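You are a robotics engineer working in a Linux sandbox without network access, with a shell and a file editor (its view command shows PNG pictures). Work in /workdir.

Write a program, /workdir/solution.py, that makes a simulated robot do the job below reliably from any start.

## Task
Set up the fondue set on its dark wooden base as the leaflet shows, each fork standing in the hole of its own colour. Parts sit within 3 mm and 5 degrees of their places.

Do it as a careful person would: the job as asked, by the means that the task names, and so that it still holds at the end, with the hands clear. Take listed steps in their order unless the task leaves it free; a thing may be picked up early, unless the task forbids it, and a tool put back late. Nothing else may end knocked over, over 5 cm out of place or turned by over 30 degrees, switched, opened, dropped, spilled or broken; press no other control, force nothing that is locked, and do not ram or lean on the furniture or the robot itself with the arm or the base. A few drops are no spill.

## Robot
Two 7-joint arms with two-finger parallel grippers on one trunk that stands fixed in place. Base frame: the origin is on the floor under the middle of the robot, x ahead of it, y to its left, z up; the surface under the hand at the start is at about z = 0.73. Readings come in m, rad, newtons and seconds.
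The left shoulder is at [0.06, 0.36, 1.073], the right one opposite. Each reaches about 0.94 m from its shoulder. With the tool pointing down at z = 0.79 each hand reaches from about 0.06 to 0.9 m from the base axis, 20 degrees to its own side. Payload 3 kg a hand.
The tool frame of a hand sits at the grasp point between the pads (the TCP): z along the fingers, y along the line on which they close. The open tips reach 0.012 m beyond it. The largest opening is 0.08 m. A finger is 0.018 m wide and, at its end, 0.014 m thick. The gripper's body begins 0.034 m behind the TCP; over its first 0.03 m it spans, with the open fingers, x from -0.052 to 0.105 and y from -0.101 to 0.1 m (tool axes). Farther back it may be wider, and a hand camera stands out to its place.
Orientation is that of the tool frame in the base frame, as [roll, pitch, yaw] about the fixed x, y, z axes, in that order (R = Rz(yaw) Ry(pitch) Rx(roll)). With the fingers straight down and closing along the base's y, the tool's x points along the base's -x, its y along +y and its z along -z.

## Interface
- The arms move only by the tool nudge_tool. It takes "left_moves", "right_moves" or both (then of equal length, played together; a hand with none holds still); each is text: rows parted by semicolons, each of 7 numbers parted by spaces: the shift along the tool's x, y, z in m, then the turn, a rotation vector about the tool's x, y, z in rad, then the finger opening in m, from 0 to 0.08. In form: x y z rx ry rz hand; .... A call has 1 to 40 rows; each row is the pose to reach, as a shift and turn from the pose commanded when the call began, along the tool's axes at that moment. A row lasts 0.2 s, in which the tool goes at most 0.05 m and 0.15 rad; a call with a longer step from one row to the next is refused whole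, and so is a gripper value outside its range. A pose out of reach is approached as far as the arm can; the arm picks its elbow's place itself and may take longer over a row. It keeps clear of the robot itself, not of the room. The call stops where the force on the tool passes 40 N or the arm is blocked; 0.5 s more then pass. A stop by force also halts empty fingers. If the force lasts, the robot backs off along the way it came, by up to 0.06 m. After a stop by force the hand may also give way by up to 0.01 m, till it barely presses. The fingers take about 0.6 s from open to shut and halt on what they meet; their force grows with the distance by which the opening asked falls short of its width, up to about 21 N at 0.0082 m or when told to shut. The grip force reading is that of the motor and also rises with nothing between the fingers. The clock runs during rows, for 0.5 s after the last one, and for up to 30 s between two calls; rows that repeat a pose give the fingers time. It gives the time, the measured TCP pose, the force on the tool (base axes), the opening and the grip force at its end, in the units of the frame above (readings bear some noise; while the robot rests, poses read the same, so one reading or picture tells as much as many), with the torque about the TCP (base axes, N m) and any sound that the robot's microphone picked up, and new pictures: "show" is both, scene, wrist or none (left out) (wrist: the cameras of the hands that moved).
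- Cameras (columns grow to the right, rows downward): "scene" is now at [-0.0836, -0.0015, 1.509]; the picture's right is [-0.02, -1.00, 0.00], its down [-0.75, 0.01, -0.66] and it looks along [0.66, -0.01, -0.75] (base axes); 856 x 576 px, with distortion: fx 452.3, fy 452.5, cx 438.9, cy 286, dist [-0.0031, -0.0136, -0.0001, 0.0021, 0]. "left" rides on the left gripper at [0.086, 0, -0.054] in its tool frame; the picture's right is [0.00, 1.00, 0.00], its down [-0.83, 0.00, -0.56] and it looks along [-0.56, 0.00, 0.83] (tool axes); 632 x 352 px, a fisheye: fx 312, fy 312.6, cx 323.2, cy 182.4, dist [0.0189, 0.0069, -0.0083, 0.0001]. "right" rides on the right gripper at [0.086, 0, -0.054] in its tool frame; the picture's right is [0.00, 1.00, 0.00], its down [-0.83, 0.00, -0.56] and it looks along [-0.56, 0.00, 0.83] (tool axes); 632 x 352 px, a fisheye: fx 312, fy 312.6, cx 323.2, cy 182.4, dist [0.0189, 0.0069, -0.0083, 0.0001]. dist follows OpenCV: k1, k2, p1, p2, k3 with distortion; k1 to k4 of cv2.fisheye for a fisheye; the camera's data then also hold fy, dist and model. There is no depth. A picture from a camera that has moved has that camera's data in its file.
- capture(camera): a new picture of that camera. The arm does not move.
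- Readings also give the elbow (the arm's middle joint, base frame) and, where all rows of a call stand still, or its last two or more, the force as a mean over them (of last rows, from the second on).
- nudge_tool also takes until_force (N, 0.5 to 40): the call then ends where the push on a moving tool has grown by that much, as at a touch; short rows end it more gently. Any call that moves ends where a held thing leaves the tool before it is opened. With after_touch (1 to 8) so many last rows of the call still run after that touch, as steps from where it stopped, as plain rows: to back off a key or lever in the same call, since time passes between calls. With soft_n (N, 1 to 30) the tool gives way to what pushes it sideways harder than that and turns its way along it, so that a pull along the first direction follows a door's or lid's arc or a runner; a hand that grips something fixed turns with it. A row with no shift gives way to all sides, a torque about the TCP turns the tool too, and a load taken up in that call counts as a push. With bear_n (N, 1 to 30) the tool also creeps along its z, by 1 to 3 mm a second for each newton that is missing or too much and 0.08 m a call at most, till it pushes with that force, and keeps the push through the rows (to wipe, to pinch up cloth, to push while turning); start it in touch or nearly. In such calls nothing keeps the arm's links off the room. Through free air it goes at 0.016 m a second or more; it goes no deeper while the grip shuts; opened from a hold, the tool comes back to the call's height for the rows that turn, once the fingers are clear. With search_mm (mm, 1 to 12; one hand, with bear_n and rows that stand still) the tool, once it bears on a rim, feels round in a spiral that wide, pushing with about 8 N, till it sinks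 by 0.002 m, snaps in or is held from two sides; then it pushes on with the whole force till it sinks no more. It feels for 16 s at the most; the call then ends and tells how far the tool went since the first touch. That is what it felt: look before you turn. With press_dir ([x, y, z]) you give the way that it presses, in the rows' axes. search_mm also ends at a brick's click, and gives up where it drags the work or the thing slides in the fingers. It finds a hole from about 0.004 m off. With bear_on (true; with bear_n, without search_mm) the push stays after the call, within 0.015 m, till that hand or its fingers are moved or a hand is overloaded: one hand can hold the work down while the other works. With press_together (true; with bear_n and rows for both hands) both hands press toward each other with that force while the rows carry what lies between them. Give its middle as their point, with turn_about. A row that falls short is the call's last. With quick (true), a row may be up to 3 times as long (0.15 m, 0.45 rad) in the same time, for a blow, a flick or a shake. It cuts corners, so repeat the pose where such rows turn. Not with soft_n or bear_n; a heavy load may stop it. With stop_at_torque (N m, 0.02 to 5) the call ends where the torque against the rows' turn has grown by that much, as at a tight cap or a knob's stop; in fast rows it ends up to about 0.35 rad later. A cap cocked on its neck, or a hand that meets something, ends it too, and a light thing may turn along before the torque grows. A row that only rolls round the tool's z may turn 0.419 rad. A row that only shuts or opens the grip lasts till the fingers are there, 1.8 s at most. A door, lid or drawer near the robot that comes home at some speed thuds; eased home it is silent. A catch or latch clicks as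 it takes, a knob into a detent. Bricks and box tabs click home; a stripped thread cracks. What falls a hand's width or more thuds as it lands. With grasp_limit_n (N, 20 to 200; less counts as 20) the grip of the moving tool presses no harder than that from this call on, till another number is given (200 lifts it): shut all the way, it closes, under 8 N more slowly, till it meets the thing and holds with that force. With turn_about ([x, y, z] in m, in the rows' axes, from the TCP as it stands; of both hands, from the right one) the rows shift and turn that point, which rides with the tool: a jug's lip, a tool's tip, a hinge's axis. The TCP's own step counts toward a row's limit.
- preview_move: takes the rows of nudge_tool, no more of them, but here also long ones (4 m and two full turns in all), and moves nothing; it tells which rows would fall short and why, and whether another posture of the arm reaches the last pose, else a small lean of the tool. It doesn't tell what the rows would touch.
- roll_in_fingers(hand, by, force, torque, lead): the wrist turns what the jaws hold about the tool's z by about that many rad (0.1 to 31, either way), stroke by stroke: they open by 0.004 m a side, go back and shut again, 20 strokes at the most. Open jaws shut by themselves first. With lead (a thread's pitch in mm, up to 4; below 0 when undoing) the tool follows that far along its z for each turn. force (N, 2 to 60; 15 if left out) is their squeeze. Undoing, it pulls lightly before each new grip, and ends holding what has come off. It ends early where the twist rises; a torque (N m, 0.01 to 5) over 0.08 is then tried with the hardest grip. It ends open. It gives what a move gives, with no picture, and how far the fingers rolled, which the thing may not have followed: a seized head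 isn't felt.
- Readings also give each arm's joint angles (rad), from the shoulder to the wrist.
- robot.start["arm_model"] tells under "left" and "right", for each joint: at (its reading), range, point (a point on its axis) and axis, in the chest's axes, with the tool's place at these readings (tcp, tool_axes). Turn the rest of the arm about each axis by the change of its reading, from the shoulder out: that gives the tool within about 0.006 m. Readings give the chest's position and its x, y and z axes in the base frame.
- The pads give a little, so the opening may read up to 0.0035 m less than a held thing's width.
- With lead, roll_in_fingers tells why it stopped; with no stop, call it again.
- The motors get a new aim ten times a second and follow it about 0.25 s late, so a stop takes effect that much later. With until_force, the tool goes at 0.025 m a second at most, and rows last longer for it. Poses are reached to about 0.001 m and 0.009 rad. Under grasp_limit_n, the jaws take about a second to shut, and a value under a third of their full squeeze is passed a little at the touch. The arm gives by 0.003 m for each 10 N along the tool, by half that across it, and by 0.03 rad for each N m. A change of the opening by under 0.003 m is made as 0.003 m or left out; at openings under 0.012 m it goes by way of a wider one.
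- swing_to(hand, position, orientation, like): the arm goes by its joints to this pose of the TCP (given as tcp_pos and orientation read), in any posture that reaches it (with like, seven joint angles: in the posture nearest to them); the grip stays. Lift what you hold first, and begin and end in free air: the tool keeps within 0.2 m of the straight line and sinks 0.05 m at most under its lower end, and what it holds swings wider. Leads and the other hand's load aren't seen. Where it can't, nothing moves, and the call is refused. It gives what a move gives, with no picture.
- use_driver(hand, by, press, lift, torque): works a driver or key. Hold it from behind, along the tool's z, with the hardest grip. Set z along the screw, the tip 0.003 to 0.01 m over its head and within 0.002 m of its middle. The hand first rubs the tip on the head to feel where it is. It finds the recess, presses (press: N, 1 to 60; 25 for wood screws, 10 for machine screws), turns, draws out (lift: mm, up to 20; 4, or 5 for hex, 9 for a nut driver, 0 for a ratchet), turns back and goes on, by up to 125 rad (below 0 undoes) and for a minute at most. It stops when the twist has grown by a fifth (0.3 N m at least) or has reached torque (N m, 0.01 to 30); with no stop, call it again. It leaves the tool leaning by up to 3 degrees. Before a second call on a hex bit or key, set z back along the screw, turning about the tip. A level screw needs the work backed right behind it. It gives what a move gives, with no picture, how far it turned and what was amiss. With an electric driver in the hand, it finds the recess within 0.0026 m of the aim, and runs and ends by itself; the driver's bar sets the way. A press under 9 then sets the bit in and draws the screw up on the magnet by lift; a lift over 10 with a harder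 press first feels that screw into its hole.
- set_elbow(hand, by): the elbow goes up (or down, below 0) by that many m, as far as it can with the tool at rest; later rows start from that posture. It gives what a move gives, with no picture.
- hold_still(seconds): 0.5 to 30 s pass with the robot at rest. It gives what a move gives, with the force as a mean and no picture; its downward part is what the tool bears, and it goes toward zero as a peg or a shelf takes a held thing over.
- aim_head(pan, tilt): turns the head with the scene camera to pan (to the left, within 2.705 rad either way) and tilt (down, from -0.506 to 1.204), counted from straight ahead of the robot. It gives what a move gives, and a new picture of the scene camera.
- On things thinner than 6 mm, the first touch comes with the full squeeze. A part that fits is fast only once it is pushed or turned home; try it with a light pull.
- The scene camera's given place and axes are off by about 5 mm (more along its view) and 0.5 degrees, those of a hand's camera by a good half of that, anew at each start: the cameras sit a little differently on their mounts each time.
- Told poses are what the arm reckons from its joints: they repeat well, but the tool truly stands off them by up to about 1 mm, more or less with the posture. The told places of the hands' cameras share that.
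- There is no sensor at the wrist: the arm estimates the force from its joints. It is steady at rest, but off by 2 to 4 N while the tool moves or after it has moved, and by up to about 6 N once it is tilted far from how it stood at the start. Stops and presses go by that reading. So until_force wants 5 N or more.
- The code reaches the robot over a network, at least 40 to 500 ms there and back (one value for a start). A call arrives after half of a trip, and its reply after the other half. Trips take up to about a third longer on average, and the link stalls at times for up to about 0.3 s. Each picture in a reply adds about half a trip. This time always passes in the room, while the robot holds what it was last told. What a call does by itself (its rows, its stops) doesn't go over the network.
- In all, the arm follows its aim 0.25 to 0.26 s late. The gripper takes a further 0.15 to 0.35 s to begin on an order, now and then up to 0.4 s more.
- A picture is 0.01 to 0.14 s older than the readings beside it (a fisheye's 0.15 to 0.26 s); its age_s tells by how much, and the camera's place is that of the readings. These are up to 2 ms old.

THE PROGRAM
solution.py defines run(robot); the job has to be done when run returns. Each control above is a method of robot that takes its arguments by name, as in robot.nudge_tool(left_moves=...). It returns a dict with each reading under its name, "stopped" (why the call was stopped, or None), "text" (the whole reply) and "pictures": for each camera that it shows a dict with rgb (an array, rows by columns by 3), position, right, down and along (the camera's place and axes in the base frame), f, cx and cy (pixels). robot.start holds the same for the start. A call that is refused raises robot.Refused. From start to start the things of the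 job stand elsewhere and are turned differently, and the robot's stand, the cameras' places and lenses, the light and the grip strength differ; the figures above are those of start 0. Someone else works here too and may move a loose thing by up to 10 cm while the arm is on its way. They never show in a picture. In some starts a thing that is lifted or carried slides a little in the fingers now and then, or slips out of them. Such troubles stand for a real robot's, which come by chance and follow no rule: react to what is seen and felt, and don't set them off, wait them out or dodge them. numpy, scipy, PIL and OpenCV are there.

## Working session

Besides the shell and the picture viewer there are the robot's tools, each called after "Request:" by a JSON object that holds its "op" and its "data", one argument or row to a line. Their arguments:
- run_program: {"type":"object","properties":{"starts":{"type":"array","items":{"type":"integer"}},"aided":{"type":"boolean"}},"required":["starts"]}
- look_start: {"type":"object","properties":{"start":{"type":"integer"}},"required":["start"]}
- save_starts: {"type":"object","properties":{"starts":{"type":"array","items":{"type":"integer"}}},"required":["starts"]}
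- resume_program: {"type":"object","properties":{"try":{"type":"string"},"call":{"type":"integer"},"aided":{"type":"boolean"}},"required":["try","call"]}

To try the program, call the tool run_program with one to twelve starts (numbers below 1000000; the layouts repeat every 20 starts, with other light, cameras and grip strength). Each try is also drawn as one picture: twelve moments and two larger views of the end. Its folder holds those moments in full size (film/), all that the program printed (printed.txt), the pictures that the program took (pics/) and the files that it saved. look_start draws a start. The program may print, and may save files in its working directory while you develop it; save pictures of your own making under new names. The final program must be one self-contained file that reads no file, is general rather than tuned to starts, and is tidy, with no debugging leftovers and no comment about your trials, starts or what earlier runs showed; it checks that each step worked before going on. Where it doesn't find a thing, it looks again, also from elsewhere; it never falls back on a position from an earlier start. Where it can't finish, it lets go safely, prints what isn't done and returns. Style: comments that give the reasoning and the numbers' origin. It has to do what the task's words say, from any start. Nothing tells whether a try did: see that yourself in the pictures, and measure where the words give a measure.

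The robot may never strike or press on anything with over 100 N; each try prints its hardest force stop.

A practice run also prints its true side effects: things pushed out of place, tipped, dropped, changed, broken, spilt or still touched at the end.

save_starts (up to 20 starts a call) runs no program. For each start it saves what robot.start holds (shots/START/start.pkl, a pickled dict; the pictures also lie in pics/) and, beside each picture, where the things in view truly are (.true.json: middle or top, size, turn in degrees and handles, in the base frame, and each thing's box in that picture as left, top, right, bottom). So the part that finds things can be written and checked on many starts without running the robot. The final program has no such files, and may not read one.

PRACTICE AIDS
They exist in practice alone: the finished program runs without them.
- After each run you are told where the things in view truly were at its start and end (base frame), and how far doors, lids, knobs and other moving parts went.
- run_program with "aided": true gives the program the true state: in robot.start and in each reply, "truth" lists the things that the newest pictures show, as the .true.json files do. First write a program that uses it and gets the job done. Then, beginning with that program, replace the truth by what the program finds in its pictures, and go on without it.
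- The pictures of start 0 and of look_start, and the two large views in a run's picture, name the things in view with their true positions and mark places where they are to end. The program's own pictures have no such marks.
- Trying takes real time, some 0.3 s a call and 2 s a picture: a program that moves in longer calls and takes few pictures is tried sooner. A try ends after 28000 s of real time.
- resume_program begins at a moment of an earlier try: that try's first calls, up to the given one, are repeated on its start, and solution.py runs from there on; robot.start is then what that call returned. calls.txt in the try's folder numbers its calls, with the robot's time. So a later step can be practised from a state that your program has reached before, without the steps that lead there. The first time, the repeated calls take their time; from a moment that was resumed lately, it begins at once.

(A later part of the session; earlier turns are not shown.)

```bash
cd /workdir; ls; ls src dev runs 2>/dev/null | head -100; wc -l src/*
```

```text
__pycache__
dev
pics
runs
shots
solution.py
src
src_ctx5
start0
tools_truth.py
dev:
aided1.py
build.sh
cam.py
geo_base.py
geo_fingers.py
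geo_parts.py
geo_view.py
harness.py
lib.py
lib0.py
logmont.py
mont.py
potdata.py
shapefit.py
show.sh
t_dead.py
t_find.py
t_fork.py
t_outl.py
t_parts.py
t_plan.py
t_pot.py
t_wrist.py
v.py

runs:
002_start1
003_start4
004_start24
005_start24
006_start0
007_start0
009_start0
010_start0
010_start8
011_start1
011_start2
011_start3
011_start8
012_start4
013_start3
014_start1
014_start19
014_start4
014_start8

src:
10_core.py
20_space.py
30_kit.py
40_table.py
50_moves.py
60_job.py
  445 src/10_core.py
  269 src/20_space.py
  316 src/30_kit.py
  183 src/40_table.py
  151 src/50_moves.py
  402 src/60_job.py
 1766 total
```

```bash
cd /workdir; cat src/10_core.py src/20_*.py
```

```text
import copy
import itertools

import cv2
import numpy as np
from scipy.optimize import linear_sum_assignment
from scipy.spatial.transform import Rotation

X, Y, Z = np.eye(3)


# ---------------------------------------------------------------------------------------------
# Poses
# ---------------------------------------------------------------------------------------------

def unit(v):
    v = np.asarray(v, float)
    return v / (np.linalg.norm(v, axis=-1, keepdims=True) + 1e-12)


def rot(vector):
    """Rotation matrix of a rotation vector."""
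    return cv2.Rodrigues(np.asarray(vector, float))[0]


def rotvec(matrix):
    return Rotation.from_matrix(matrix).as_rotvec()


def wrap(angle, period=2 * np.pi):
    return (angle + period / 2) % period - period / 2


def heading(angle):
    return np.array([np.cos(angle), np.sin(angle), 0.0])


def swing(a, b):
    """The smallest rotation that takes direction a to direction b."""
    axis = np.cross(a, b)
    return rot(unit(axis) * np.arctan2(np.linalg.norm(axis), np.dot(a, b)))


class Pose:
    """A rigid placement: `a @ b` chains two, `a(points)` carries points into a's parent frame."""

    def __init__(self, p=(0, 0, 0), R=None):
        self.p = np.array(p, float)
        self.R = np.eye(3) if R is None else np.array(R, float)

    def __matmul__(self, other):
        return Pose(self.p + self.R @ other.p, self.R @ other.R)

    def __call__(self, points):
        return np.asarray(points, float) @ self.R.T + self.p

    def inv(self):
        return Pose(-self.R.T @ self.p, self.R.T)

    def shifted(self, by):
        return Pose(self.p + by, self.R)

    def stepped(self, x):
        """Shifted by x[:3] and turned about its own origin by x[3:], both in its own axes."""
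        return self @ Pose(x[:3], rot(x[3:6]))

    def toward(self, other, share):
        return Pose(self.p + share * (other.p - self.p),
                    self.R @ rot(share * rotvec(self.R.T @ other.R)))

    @property
    def axis(self):
        return self.R[:, 2]

    @property
    def tilt(self):
        return np.arccos(np.clip(self.R[2, 2], -1, 1))

    @property
    def yaw(self):
        level = swing(self.axis, Z) @ self.R
        return np.arctan2(level[1, 0], level[0, 0])


def upright(p, yaw=0.0):
    return Pose(p, rot(yaw * Z))


def carried(points, p, R):
    """Points (n, 3) placed at each of many poses (p, R)."""
    turned = np.matmul(points.astype(np.float32), np.swapaxes(R, -1, -2).astype(np.float32))
    return turned + p[..., None, :].astype(np.float32)


def grid(*spans):
    """All points of a grid about zero; each span is (half of its length, step)."""
    ticks = [np.arange(-round(half / step), round(half / step) + 1) * step for half, step in spans]
    return np.stack(np.meshgrid(*ticks, indexing="ij"), -1)


def ring_points(radius, z, count, at=(0, 0)):
    angles = (np.arange(count) + 0.5) * 2 * np.pi / count
    return np.column_stack([at[0] + radius * np.cos(angles), at[1] + radius * np.sin(angles),
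                            np.full(count, z)])


class Solid:
    """A body made of tubes about its z axis (inner radius, outer radius, bottom, top) and of
    boxes (low corner, high corner)."""

    def __init__(self, tubes=(), boxes=()):
        self.tubes = np.array(tubes, float).reshape(-1, 4)
        self.boxes = np.array(boxes, float).reshape(-1, 2, 3)

    def points(self, gap):
        """Points on its faces, at most `gap` apart."""
        def ticks(a, b):
            return np.linspace(a, b, int(np.ceil((b - a) / gap)) + 1)

        found = []
        for inner, outer, z0, z1 in self.tubes:
            levels = [(r, z) for r in ticks(inner, outer) for z in (z0, z1)]
            levels += [(r, z) for r in (inner, outer) if r for z in ticks(z0, z1)[1:-1]]
            found += [ring_points(r, z, int(2 * np.pi * r / gap) + 1) for r, z in levels]
        for box, flat in itertools.product(self.boxes, range(3)):
            spans = [box[:, i] if i == flat else ticks(*box[:, i]) for i in range(3)]
            found.append(np.stack(np.meshgrid(*spans), -1).reshape(-1, 3))
        return np.concatenate(found)

    def hides(self, points, eye, skin=0.0005):
        """Whether the lines from `points` to `eye` pass deeper than `skin` through the body."""
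        p = points[:, None]
        d = eye - p + 1e-12
        a, b = (self.boxes[:, 0] + skin - p) / d, (self.boxes[:, 1] - skin - p) / d
        in_box = np.maximum(np.minimum(a, b).max(-1), 0) < np.minimum(np.maximum(a, b).min(-1), 1)
        inner, outer, z0, z1 = self.tubes.T
        a, b = (z0 + skin - p[..., 2]) / d[..., 2], (z1 - skin - p[..., 2]) / d[..., 2]
        enter, leave = np.maximum(np.minimum(a, b), 0), np.minimum(np.maximum(a, b), 1)
        closest = -np.sum(p[..., :2] * d[..., :2], -1) / np.sum(d[..., :2] ** 2, -1)
        first, last, least = (np.hypot(p[..., 0] + t * d[..., 0], p[..., 1] + t * d[..., 1])
                              for t in (enter, leave, np.clip(closest, enter, leave)))
        in_tube = (enter < leave) & (least < outer - skin) & (np.maximum(first, last) > inner + skin)
        return in_box.any(1) | in_tube.any(1)


# ---------------------------------------------------------------------------------------------
# Pictures, and fitting models to their edges
# ---------------------------------------------------------------------------------------------

class View:
    """A picture with its lens, its camera's pose (axes: right, down, along) and the placed
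    solids that may stand in the line of sight."""

    def __init__(self, picture):
        self.rgb = np.asarray(picture["rgb"], np.float32)
        self.smooth = cv2.GaussianBlur(self.rgb, (0, 0), 0.7)
        self.focal = np.array([picture["f"], picture.get("fy", picture["f"])], float)
        self.centre = np.array([picture["cx"], picture["cy"]], float)
        self.dist = np.array(picture.get("dist", np.zeros(5)), float)
        self.fisheye = picture.get("model") == "fisheye"
        axes = np.column_stack([picture["right"], picture["down"], picture["along"]])
        u, _, vt = np.linalg.svd(axes)
        self.pose = Pose(picture["position"], u @ vt)
        self.arm = None
        self.screens = []

    def behind(self, screens):
        view = copy.copy(self)
        view.screens = self.screens + screens
        return view

    def project(self, points):
        local = (np.asarray(points) - self.pose.p) @ self.pose.R
        x, y, z = local[..., 0], local[..., 1], local[..., 2]
        k = self.dist
        if self.fisheye:
            r = np.hypot(x, y) + 1e-12
            t = np.minimum(np.arctan2(r, z), 1.6)
            t2 = t * t
            s = t * (1 + t2 * (k[0] + t2 * (k[1] + t2 * (k[2] + t2 * k[3])))) / r
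            u, v = x * s, y * s
        else:
            z = np.maximum(z, 1e-3)
            x, y = x / z, y / z
            r2 = np.minimum(x * x + y * y, 2.5)
            s = 1 + r2 * (k[0] + r2 * (k[1] + r2 * k[4]))
            u = x * s + 2 * k[2] * x * y + k[3] * (r2 + 2 * x * x)
            v = y * s + k[2] * (r2 + 2 * y * y) + 2 * k[3] * x * y
        return np.stack([u, v], -1) * self.focal + self.centre

    def read(self, pixels):
        """The colours at these pixel positions, interpolated."""
        flat = np.asarray(pixels, np.float32).reshape(-1, 2)
        padded = np.zeros(((len(flat) // 1024 + 1) * 1024, 2), np.float32)
        padded[:len(flat)] = flat
        out = cv2.remap(self.smooth, padded.reshape(-1, 1024, 2), None, cv2.INTER_LINEAR,
                        borderMode=cv2.BORDER_REPLICATE)
        return out.reshape(-1, 3)[:len(flat)].reshape(np.shape(pixels)[:-1] + (3,))

    def frames(self, pixels):
        """Which pixels lie in the picture; a fisheye's corners are black from 1.1 f on."""
        size = np.array(self.rgb.shape[1::-1])
        inside = np.all((pixels > 3) & (pixels < size - 4), -1)
        if self.fisheye:
            inside &= np.linalg.norm(pixels - self.centre, axis=-1) < 1.1 * self.focal[0]
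        return inside

    def sees(self, points):
        seen = self.frames(self.project(points))
        for pose, solid in self.screens:
            inverse = pose.inv()
            seen[seen] = ~solid.hides(inverse(points[seen]), inverse(self.pose.p))
        return seen

    def colours(self, points):
        """The colours of those points that are in sight."""
        return self.read(self.project(points[self.sees(points)]))


# An edge's contrast is the colour weighting that rises from its inner side to its outer side.
ANY = np.zeros(3)
DARK_INSIDE = np.ones(3) / np.sqrt(3)
BRIGHT_INSIDE = -DARK_INSIDE


class Edges:
    """Sample points on a model's edges, each with its tangent, outward direction and contrast."""

    FIELDS = ("points", "tangents", "outward", "contrast")

    def __init__(self, points, tangents, outward, contrast=ANY):
        self.points = np.asarray(points, float)
        self.tangents, self.outward, self.contrast = (
            np.broadcast_to(a, self.points.shape) for a in (tangents, outward, contrast))

    @staticmethod
    def join(pieces):
        return Edges(*(np.concatenate([getattr(piece, name) for piece in pieces])
                       for name in Edges.FIELDS))

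    def only(self, keep):
        return Edges(*(getattr(self, name)[keep] for name in self.FIELDS))

    def placed(self, pose):
        return Edges(pose(self.points), self.tangents @ pose.R.T, self.outward @ pose.R.T,
                     self.contrast)


def circle(radius, z, contrast=ANY, count=48, at=(0, 0)):
    outward = ring_points(1, 0, count)
    return Edges(ring_points(radius, z, count, at), np.cross(Z, outward), outward, contrast)


def line(a, b, outward, contrast=ANY, count=12):
    a, b = np.array(a, float), np.array(b, float)
    return Edges(np.linspace(a, b, count), unit(b - a), outward, contrast)


def flanks(radius, z0, z1, eye, contrast=ANY, count=12):
    """The two outlines of a cylinder about the z axis, as seen from the point `eye`."""
    bearing = np.arctan2(eye[1], eye[0])
    spread = np.arccos(min(radius / max(np.hypot(eye[0], eye[1]), 1e-6), 1.0))
    sides = [heading(bearing + sign * spread) for sign in (1, -1)]
    return Edges.join([line(radius * s + z0 * Z, radius * s + z1 * Z, s, contrast,
                            count if spread > 0.3 else 0) for s in sides])


def rim(radius, z, wall, face, eye, contrast=ANY, crease=None, count=48):
    """Where a round wall (1: it faces outward, -1: inward) meets a flat face (1: up, -1: down).

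    Where just one of the two is seen, the rim stands against the background with `contrast`;
    where both are, it is a crease, which counts only if its contrast (from face to wall) is given.
    """
    ring = circle(radius, z, count=count)
    sight = eye - ring.points
    wall_seen, face_seen = wall * np.sum(ring.outward * sight, 1) > 0, face * sight[:, 2] > 0
    both = (wall_seen & face_seen)[:, None]
    edges = Edges(ring.points, ring.tangents, wall * ring.outward + np.where(both, -face, face) * Z,
                  np.where(both, ANY if crease is None else crease, contrast))
    return edges.only((wall_seen != face_seen) | (both[:, 0] & (crease is not None)))


def fillet(radius, z, face, rounding, eye, contrast=ANY, count=48):
    """The outline of a rounded edge between an outer wall and a face (1: up, -1: down)."""
    ring = circle(radius - rounding, z - face * rounding, count=count)
    sight = eye - ring.points
    out, up = np.sum(ring.outward * sight, 1), face * sight[:, 2]
    # The angle, from the wall's normal toward the face's, at which the line of sight grazes it.
    graze = np.arccos(np.minimum(rounding / np.hypot(out, up), 1))
    angle = wrap(np.arctan2(up, out) + np.where(out > up, graze, -graze))[:, None]
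    normals = np.cos(angle) * ring.outward + np.sin(angle) * face * Z
    edges = Edges(ring.points + rounding * normals, unit(np.cross(normals, sight)), normals, contrast)
    return edges.only((angle[:, 0] > 0) & (angle[:, 0] < np.pi / 2))


def box_outline(low, high, eye, contrast=ANY, gap=0.004, rounding=0.0):
    """The edges of a box that stand against the background; they may be rounded."""
    low, high, axes = np.add(low, rounding), np.subtract(high, rounding), np.eye(3)
    pieces = []
    for i, j, k in ((0, 1, 2), (1, 2, 0), (2, 0, 1)):
        for sj, sk in itertools.product((-1, 1), repeat=2):
            corner = sj * axes[j] + sk * axes[k]
            middle = (low + high + corner * (high - low)) / 2
            if (sj * (eye - middle)[j] > 0) != (sk * (eye - middle)[k] > 0):
                outward = unit(np.cross(axes[i], eye - middle))
                outward *= np.sign(outward @ corner)
                middle, half = middle + rounding * outward, (high - low)[i] / 2
                pieces.append(line(middle - half * axes[i], middle + half * axes[i], outward,
                                   contrast, int(2 * half / gap) + 1))
    return Edges.join(pieces)


def edges_in_sight(view, outline, pose):
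    """The model's edges that the view can see at this pose (in the model's frame), their
    normals in the picture, and their share of all the edges that face the camera."""
    edges = outline(pose.inv()(view.pose.p))
    seen = view.sees(pose(edges.points))
    edges = edges.only(seen)
    placed = edges.placed(pose)
    pixels = view.project(placed.points)
    along = unit(view.project(placed.points + 1e-4 * placed.tangents) - pixels)
    normals = np.column_stack([along[:, 1], -along[:, 0]])
    out = view.project(placed.points + 1e-4 * placed.outward) - pixels
    normals *= np.where(np.sum(normals * out, 1) < 0, -1, 1)[:, None]
    return edges, normals, seen.sum() / max(len(seen), 1)


def edge_rise(inner, outer, contrast):
    """The step between the colours on an edge's two sides (..., 3), and the same as a share of
    their brightness. That makes an edge in the shade count like one in the light; the 25 grey
    levels added keep the grain of dark areas from counting."""
    step = outer - inner
    rise = np.where(contrast.any(-1), np.einsum("...c,...c", step, contrast),
                    np.sqrt(np.einsum("...c,...c", step, step)))
    return rise, rise / ((outer + inner) @ np.full(3, 1 / 6) + 25)


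def score_edges(view, pixels, normals, contrast, gap):
    """From 0 to 1, how well sets of edge points (..., n, 2) lie within `gap` pixels of edges."""
    _, strength = edge_rise(view.read(pixels - gap * normals), view.read(pixels + gap * normals),
                            contrast)
    found = np.tanh(np.maximum(strength, 0) / 0.4) * view.frames(pixels)
    return found.sum(-1) / max(len(normals), 1)


def match_edges(view, pixels, normals, contrast, reach):
    """Looks for each edge point up to `reach` pixels along its normal. Gives the pixels found
    and a weight from 0 (nothing there) to 1 (a clear edge)."""
    along = np.column_stack([-normals[:, 1], normals[:, 0]])
    steps = np.arange(-np.ceil(reach) - 1.5, np.ceil(reach) + 1.6, 0.5)
< truncated lines 351-427 >
...rng(0), 500, 40
    best = np.zeros((1, 6))
    for round_, gap in enumerate((4, 4, 3, 3, 2, 2, 1.5, 1.5)):
        edges, normals, _ = edges_in_sight(view, outline, guess.at(best[0] * (round_ > 3)))
        some = slice(None, None, len(normals) // 100 + 1)
        if round_:
            a, b, c = best[random.integers(len(best), size=(3, count))]
            x = a + random.random((count, 1)) * (b - c) * 0.7
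            x += random.normal(size=x.shape) * guess.sigma * 0.15 * 0.7 ** round_
        else:
            x = random.normal(size=(3 * count, 6)) * guess.sigma
        x = np.concatenate([best, x])
        points = carried(guess.relative(edges.points[some]), x[:, :3],
                         Rotation.from_rotvec(x[:, 3:]).as_matrix())
        scores = score_edges(view, view.project(guess.frame(points)), normals[some],
                             edges.contrast[some], gap) - 0.003 * guess.oddness(x)
        best = x[np.argsort(-scores)[:kept]]
    fits = [refine(views, outline, guess, x) for x in (None, best[0])]
    return max(fits, key=lambda fit: fit.merit)


# ---------------------------------------------------------------------------------------------
# The hands, and the room that they need
# ---------------------------------------------------------------------------------------------

def fingers(opening):
    """Pad, slanted shank and root of both fingers, in the tool frame."""
    half = opening / 2
    left = [((-0.009, half, -0.012), (0.009, half + 0.014, 0.012)),
            ((-0.010, half + 0.002, -0.021), (0.010, half + 0.021, -0.012)),
            ((-0.010, half + 0.008, -0.034), (0.010, half + 0.027, -0.021))]
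    return Solid(boxes=left + [((a[0], -b[1], a[2]), (b[0], -a[1], b[2])) for a, b in left])


def pad_outline(opening):
    """Edges of the black pads and of their white shanks, as the hand camera sees them. The sizes
    were fitted to pictures of many cameras, whose mounts' errors average out."""
    front, top, tip, seam, back = 0.00875, -0.00595, 0.009, 0.0092, 0.0141
    pieces = []
    for mirror in ((1, 1, 1), (1, -1, 1)):
        for a, b, outward, contrast, count in (
                ((front, seam, top + 0.002), (front, seam, tip - 0.002), Y, DARK_INSIDE, 14),
                ((0.007, seam - 0.001, top), (-0.007, seam - 0.001, top), Y, DARK_INSIDE, 10),
                ((front, 0.001, tip), (front, seam - 0.001, tip), Z, DARK_INSIDE, 8),
                ((front, seam + 0.001, tip), (front, back - 0.001, tip), Z, ANY, 3),
                ((front, 0.002, top), (front, seam - 0.001, top), -Z, ANY, 6),
                ((front, back, top + 0.004), (front, back, tip - 0.002), Y, ANY, 10)):
            a, b = (np.add(p, opening / 2 * Y) * mirror for p in (a, b))
            pieces.append(line(a, b, outward * mirror, contrast, count))
    return Edges.join(pieces)


# The hand in its tool frame, measured in side views: the body; then the box on its back, the
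# camera, its strut, and the arm's last link.
PALM = ((-0.024, -0.103, -0.112), (0.024, 0.103, -0.034))
HAND_SKIN = Solid([(0.046, 0.046, -0.20, -0.107)],
                  [PALM, ((-0.053, -0.018, -0.082), (-0.025, 0.018, -0.040)),
                   ((0.078, -0.017, -0.082), (0.112, 0.017, -0.046)),
                   ((0.024, -0.007, -0.098), (0.078, 0.007, -0.070))]).points(0.014)
# The hand camera's nominal place on the tool: it looks 34.2 degrees back toward the fingers.
CAMERA_MOUNT = Pose((0.086, 0, -0.054), rot(-0.5971 * Y) @ rot(np.pi / 2 * Z))

# The clearance that is ample, (sideways, below). The wrist's is large because the arm picks its
# elbow's place itself, which moves the wrist by a few cm.
AMPLE_FINGERS, AMPLE_HAND, AMPLE_WRIST = (0.0075, 0.003), (0.02, 0.012), (0.04, 0.04)
AMPLE_UNDER_WAY = (0.015, 0.015)


class HeightMap:
    """How high the things on the table stand at each place. The hand always comes from above,
    so whatever is under a thing's top counts as solid. `clutter` is a second such map, of things
    whose heights are only guessed."""

    CELL = 0.0025
    ORIGIN = np.array([0.0, -1.0])
    SHAPE = (520, 800)

    def __init__(self, level, clutter=None):
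        self.heights = np.full(self.SHAPE, level, np.float32)
        self.clutter = clutter or self
        self.grown = {}

    @classmethod
    def places(cls, z):
        xy = np.moveaxis(np.indices(cls.SHAPE), 0, -1) * cls.CELL + cls.ORIGIN
        return np.dstack([xy, np.full(cls.SHAPE, z)])

    @classmethod
    def cells(cls, points):
        return tuple(np.clip(((points[..., i] - float(cls.ORIGIN[i])) / cls.CELL + 0.5)
                             .astype(np.int32), 0, cls.SHAPE[i] - 1) for i in range(2))

    def add(self, points):
        """Raises the map to these surface points, which lie closer together than its cells."""
        np.maximum.at(self.heights, self.cells(points), points[:, 2].astype(np.float32))
        self.grown = {}

    def within(self, margin):
        """The map of the greatest heights within `margin`."""
        radius = int(round(margin / self.CELL))
        if radius not in self.grown:
            disc = cv2.getStructuringElement(cv2.MORPH_ELLIPSE, (2 * radius + 1,) * 2)
            self.grown[radius] = cv2.dilate(self.heights, disc)
        return self.grown[radius]

    def gap(self, points, margin=0.0):
        """How far each set of points (..., n, 3) stands above everything within `margin`."""
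        return np.min(points[..., 2] - self.within(margin)[self.cells(points)], -1)

    def room(self, points, ample):
        """Clearance of each set of points as a share of `ample`: 1 at most, and below 0 where
        they are inside something."""
        cells, (sideways, below) = self.cells(points), ample
        gaps = {share: np.min(points[..., 2] - self.within(share * sideways)[cells], -1)
                for share in (0.33, 0.67, 1.0)}
        return np.max([np.minimum(share, gap / below) for share, gap in gaps.items()], 0)


# ---------------------------------------------------------------------------------------------
# The arms
# ---------------------------------------------------------------------------------------------

DOWN = np.diag([-1.0, 1.0, -1.0])
FULL_OPENING = 0.08
# Lengths from the arm model: TCP to the wrist's level, the wrist's sideways step, shoulder to
# elbow, elbow to wrist, and the angle by which the forearm's axis misses the elbow.
WRIST_BACK, WRIST_STEP, UPPER_ARM, FOREARM, FOREARM_SKEW = 0.207, 0.088, 0.3266, 0.3928, 0.2116
LONGEST_REACH = 0.708           # 11 mm short of the stretched arm
# Wrist and forearm, as the head camera shows them, are covered by balls of 52 mm radius. Their
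# centres: (along the wrist's hinge toward the other arm, back along the forearm).
WRIST_BALLS = ((0, 0), (0.04, 0), (0.08, 0), (0.075, 0.06), (0.055, 0.12), (0.02, 0.18), (0, 0.24))
WRIST_DOME = 0.052 * np.concatenate([ring_points(np.sin(t), -np.cos(t), count)
                                     for t, count in ((0, 1), (0.5, 6), (1.0, 10), (1.5, 12))])


def tool_turn(yaw, lean=0.0):
    """Fingers down, camera behind them when seen along `yaw`; lean tips them away from it."""
    return rot(yaw * Z) @ rot(-lean * Y) @ DOWN


class Posture:
    """Where wrist and forearm stand for tool poses (p, R), with the elbow up."""

    def __init__(self, arm, p, R):
        z = R[..., 2]
        hub = p - WRIST_BACK * z
        outward = unit((hub - arm.shoulder) * [1, 1, 0])
        forearm = unit(outward - 0.5 * Z)
        for _ in range(4):
            step = unit(forearm - np.sum(forearm * z, -1, keepdims=True) * z)
            wrist = hub - WRIST_STEP * step
            reach = np.linalg.norm(wrist - arm.shoulder, axis=-1, keepdims=True)
            ahead = (wrist - arm.shoulder) / reach
            up = unit(Z - ahead[..., 2:] * ahead)
            cosine = (FOREARM ** 2 + reach ** 2 - UPPER_ARM ** 2) / (2 * FOREARM * reach)
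            slope = np.arccos(np.clip(cosine, -1, 1)) + FOREARM_SKEW
            forearm = np.cos(slope) * ahead - np.sin(slope) * up
        self.wrist, self.forearm, self.reach = wrist, forearm, reach[..., 0]
        self.hinge = -arm.mirror * np.cross(z, step)
        bend = (np.arccos(np.clip(np.sum(forearm * z, -1), -1, 1))
                * np.sign(np.sum(step * outward, -1)))
        # The last joint reads 0 with the camera toward the wrist; the two arms are mirrored.
        roll = arm.mirror * np.arctan2(np.sum(step * R[..., 1], -1), -np.sum(step * R[..., 0], -1))
        middle, half_range = np.mean(arm.roll_range), np.ptp(arm.roll_range) / 2
        self.roll = middle + wrap(roll - middle)
        # 1 is comfortable and 0 the limit: of the arm's length, of folding it (0.26 m), of the
        # wrist coming straight (its two rolls then line up), and of the last joint's range.
        self.ease = np.minimum.reduce([
            (LONGEST_REACH - self.reach) / 0.03, (self.reach - 0.26) / 0.04,
            (bend - 0.25) / 0.2, (half_range - 0.25 - np.abs(self.roll - middle)) / 0.2,
            np.ones_like(self.reach)])

    def skin(self):
        """Points on the underside of the wrist and of the forearm's last 0.24 m."""
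        centres = [self.wrist + a * self.hinge - b * self.forearm for a, b in WRIST_BALLS]
        points = np.stack(centres, -2)[..., None, :] + WRIST_DOME
        return points.reshape(*self.reach.shape, len(centres) * len(WRIST_DOME), 3).astype(np.float32)


def straight(poses, stride):
    """Rows that lead from pose to pose in even steps of at most `stride` m, or 5 rad for each m
    of it."""
    efforts = np.cumsum([0] + [max(np.linalg.norm(b.p - a.p), 1e-9,
                                   np.linalg.norm(rotvec(a.R.T @ b.R)) / 5) / stride
                               for a, b in zip(poses, poses[1:])])
    marks = np.interp(np.linspace(0, efforts[-1], int(efforts[-1]) + 2)[1:-1], efforts,
                      np.arange(len(poses)))
    return [poses[int(mark)].toward(poses[int(mark) + 1], mark % 1) for mark in marks] + [poses[-1]]


class Trouble(Exception):
    """Something did not go as planned; the text says what."""


class Arm:
    """One arm with its hand camera. Every move is reckoned from the measured pose, so that the
    small steady gap between that and the commanded one drops out."""

    def __init__(self, robot, side):
        self.robot, self.side = robot, side
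        self.mirror = -1 if side == "left" else 1
        start = robot.start
        model = start["arm_model"][side]
        self.shoulder = np.add(start["chest position"], model["point"][0])
        self.roll_range = model["range"][6]
        self.take_readings(start)
        self.opening = FULL_OPENING
        self.mount_error, self.mount_support = Pose(), 0.0

    def take_readings(self, reply):
        self.reply = reply
        angles = reply[self.side + "_orientation"]
        self.pose = Pose(reply[self.side + "_tcp_pos"],
                         Rotation.from_euler("xyz", angles).as_matrix())
        self.width = reply[self.side + "_gripper_width"]

    def run(self, poses, show=False, **options):
        """Plays these poses as rows. Tells whether a touch that was asked for ended them."""
        origin = self.pose
        while poses:
            steps = [origin.inv() @ pose for pose in poses[:40]]
            turns = [rotvec(step.R) for step in steps]
            # A rotation vector flips at half a turn, so a call ends well before that.
            count = next((i for i, t in enumerate(turns) if np.linalg.norm(t) > 2.6), len(turns))
            rows = [" ".join(f"{v:.6f}" for v in (*step.p, *turn, self.opening))
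                    for step, turn in zip(steps[:count], turns)]
            if show and count == len(poses):
                options["show"] = "wrist"
            try:
                reply = self.robot.nudge_tool(**{self.side + "_moves": ";".join(rows)}, **options)
            except self.robot.Refused as refusal:
                raise Trouble(f"a move was refused: {refusal}") from refusal
            self.take_readings(reply)
            stopped = reply["stopped"] or ""
            if "as much as was asked" in stopped or "it sank" in stopped:
                return True
            if stopped or "out of reach" in reply["text"]:
                raise Trouble(stopped or f"the {self.side} arm fell short")
            origin, poses = poses[count - 1], poses[count:]
        return False

    def glide(self, goal, stride=0.015, show=False, **options):
        """A straight move at `stride` m a row. The arm follows 0.25 s late and a picture is as
        much older again, so two rows that stand still come before one."""
        return self.run(straight([self.pose, goal], stride) + [goal] * (2 * show), show, **options)

    def set_opening(self, opening):
        if opening != self.opening:
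            self.opening = opening
            self.run([self.pose] * 3)

    def holds(self, part):
        """The pads give, so the opening may read 3.5 mm less than a held thing's width."""
        return self.opening == 0 and self.width > 0.0008 and abs(self.width - part.grip_width) < 0.0035

    def view(self):
        """The hand camera's picture, from the last reply if it came with one."""
        picture = self.reply.get("pictures", {}).get(self.side)
        if picture is None:
            picture = self.robot.capture(camera=self.side)["pictures"][self.side]
        view = View(picture)
        self.pose = view.pose @ CAMERA_MOUNT.inv()
        view.pose, view.arm = view.pose @ self.mount_error, self
        view.screens = [(self.pose, fingers(self.width)), (self.pose, Solid(boxes=[PALM]))]
        return view

    def calibrate(self):
        """Finds how the camera sits on its mount from where it sees the wide open fingers, whose
        place is known. The try in which most of their outline agreed is kept."""
        view, pads = self.view(), pad_outline(self.width)
        view.pose, view.screens = CAMERA_MOUNT, []
        # The mount is off by some 3 mm and 0.25 degrees, and more along the line of sight.
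        guess = Guess(Pose(), [0.003, 0.003, 0.004, 0.004, 0.004, 0.004], CAMERA_MOUNT)
        fit = search([view], lambda eye: pads, guess)
        if fit.support > self.mount_support:
            self.mount_error = CAMERA_MOUNT.inv() @ fit.pose.inv() @ CAMERA_MOUNT
            self.mount_support = fit.support

    def score(self, heights, p, R, opening):
        """How well the arm can stand at many tool poses: the least of its ease and of the
        clearances of fingers, hand and wrist, each 1 where ample."""
        score = Posture(self, p, R).ease
        for skin, ample in ((fingers(opening).points(0.007), AMPLE_FINGERS),
                            (HAND_SKIN, AMPLE_HAND), (None, AMPLE_WRIST)):
            ok = score > 0
            points = Posture(self, p[ok], R[ok]).skin() if skin is None else carried(skin, p[ok], R[ok])
            score[ok] = np.minimum(score[ok], heights.room(points, ample))
        return score
```

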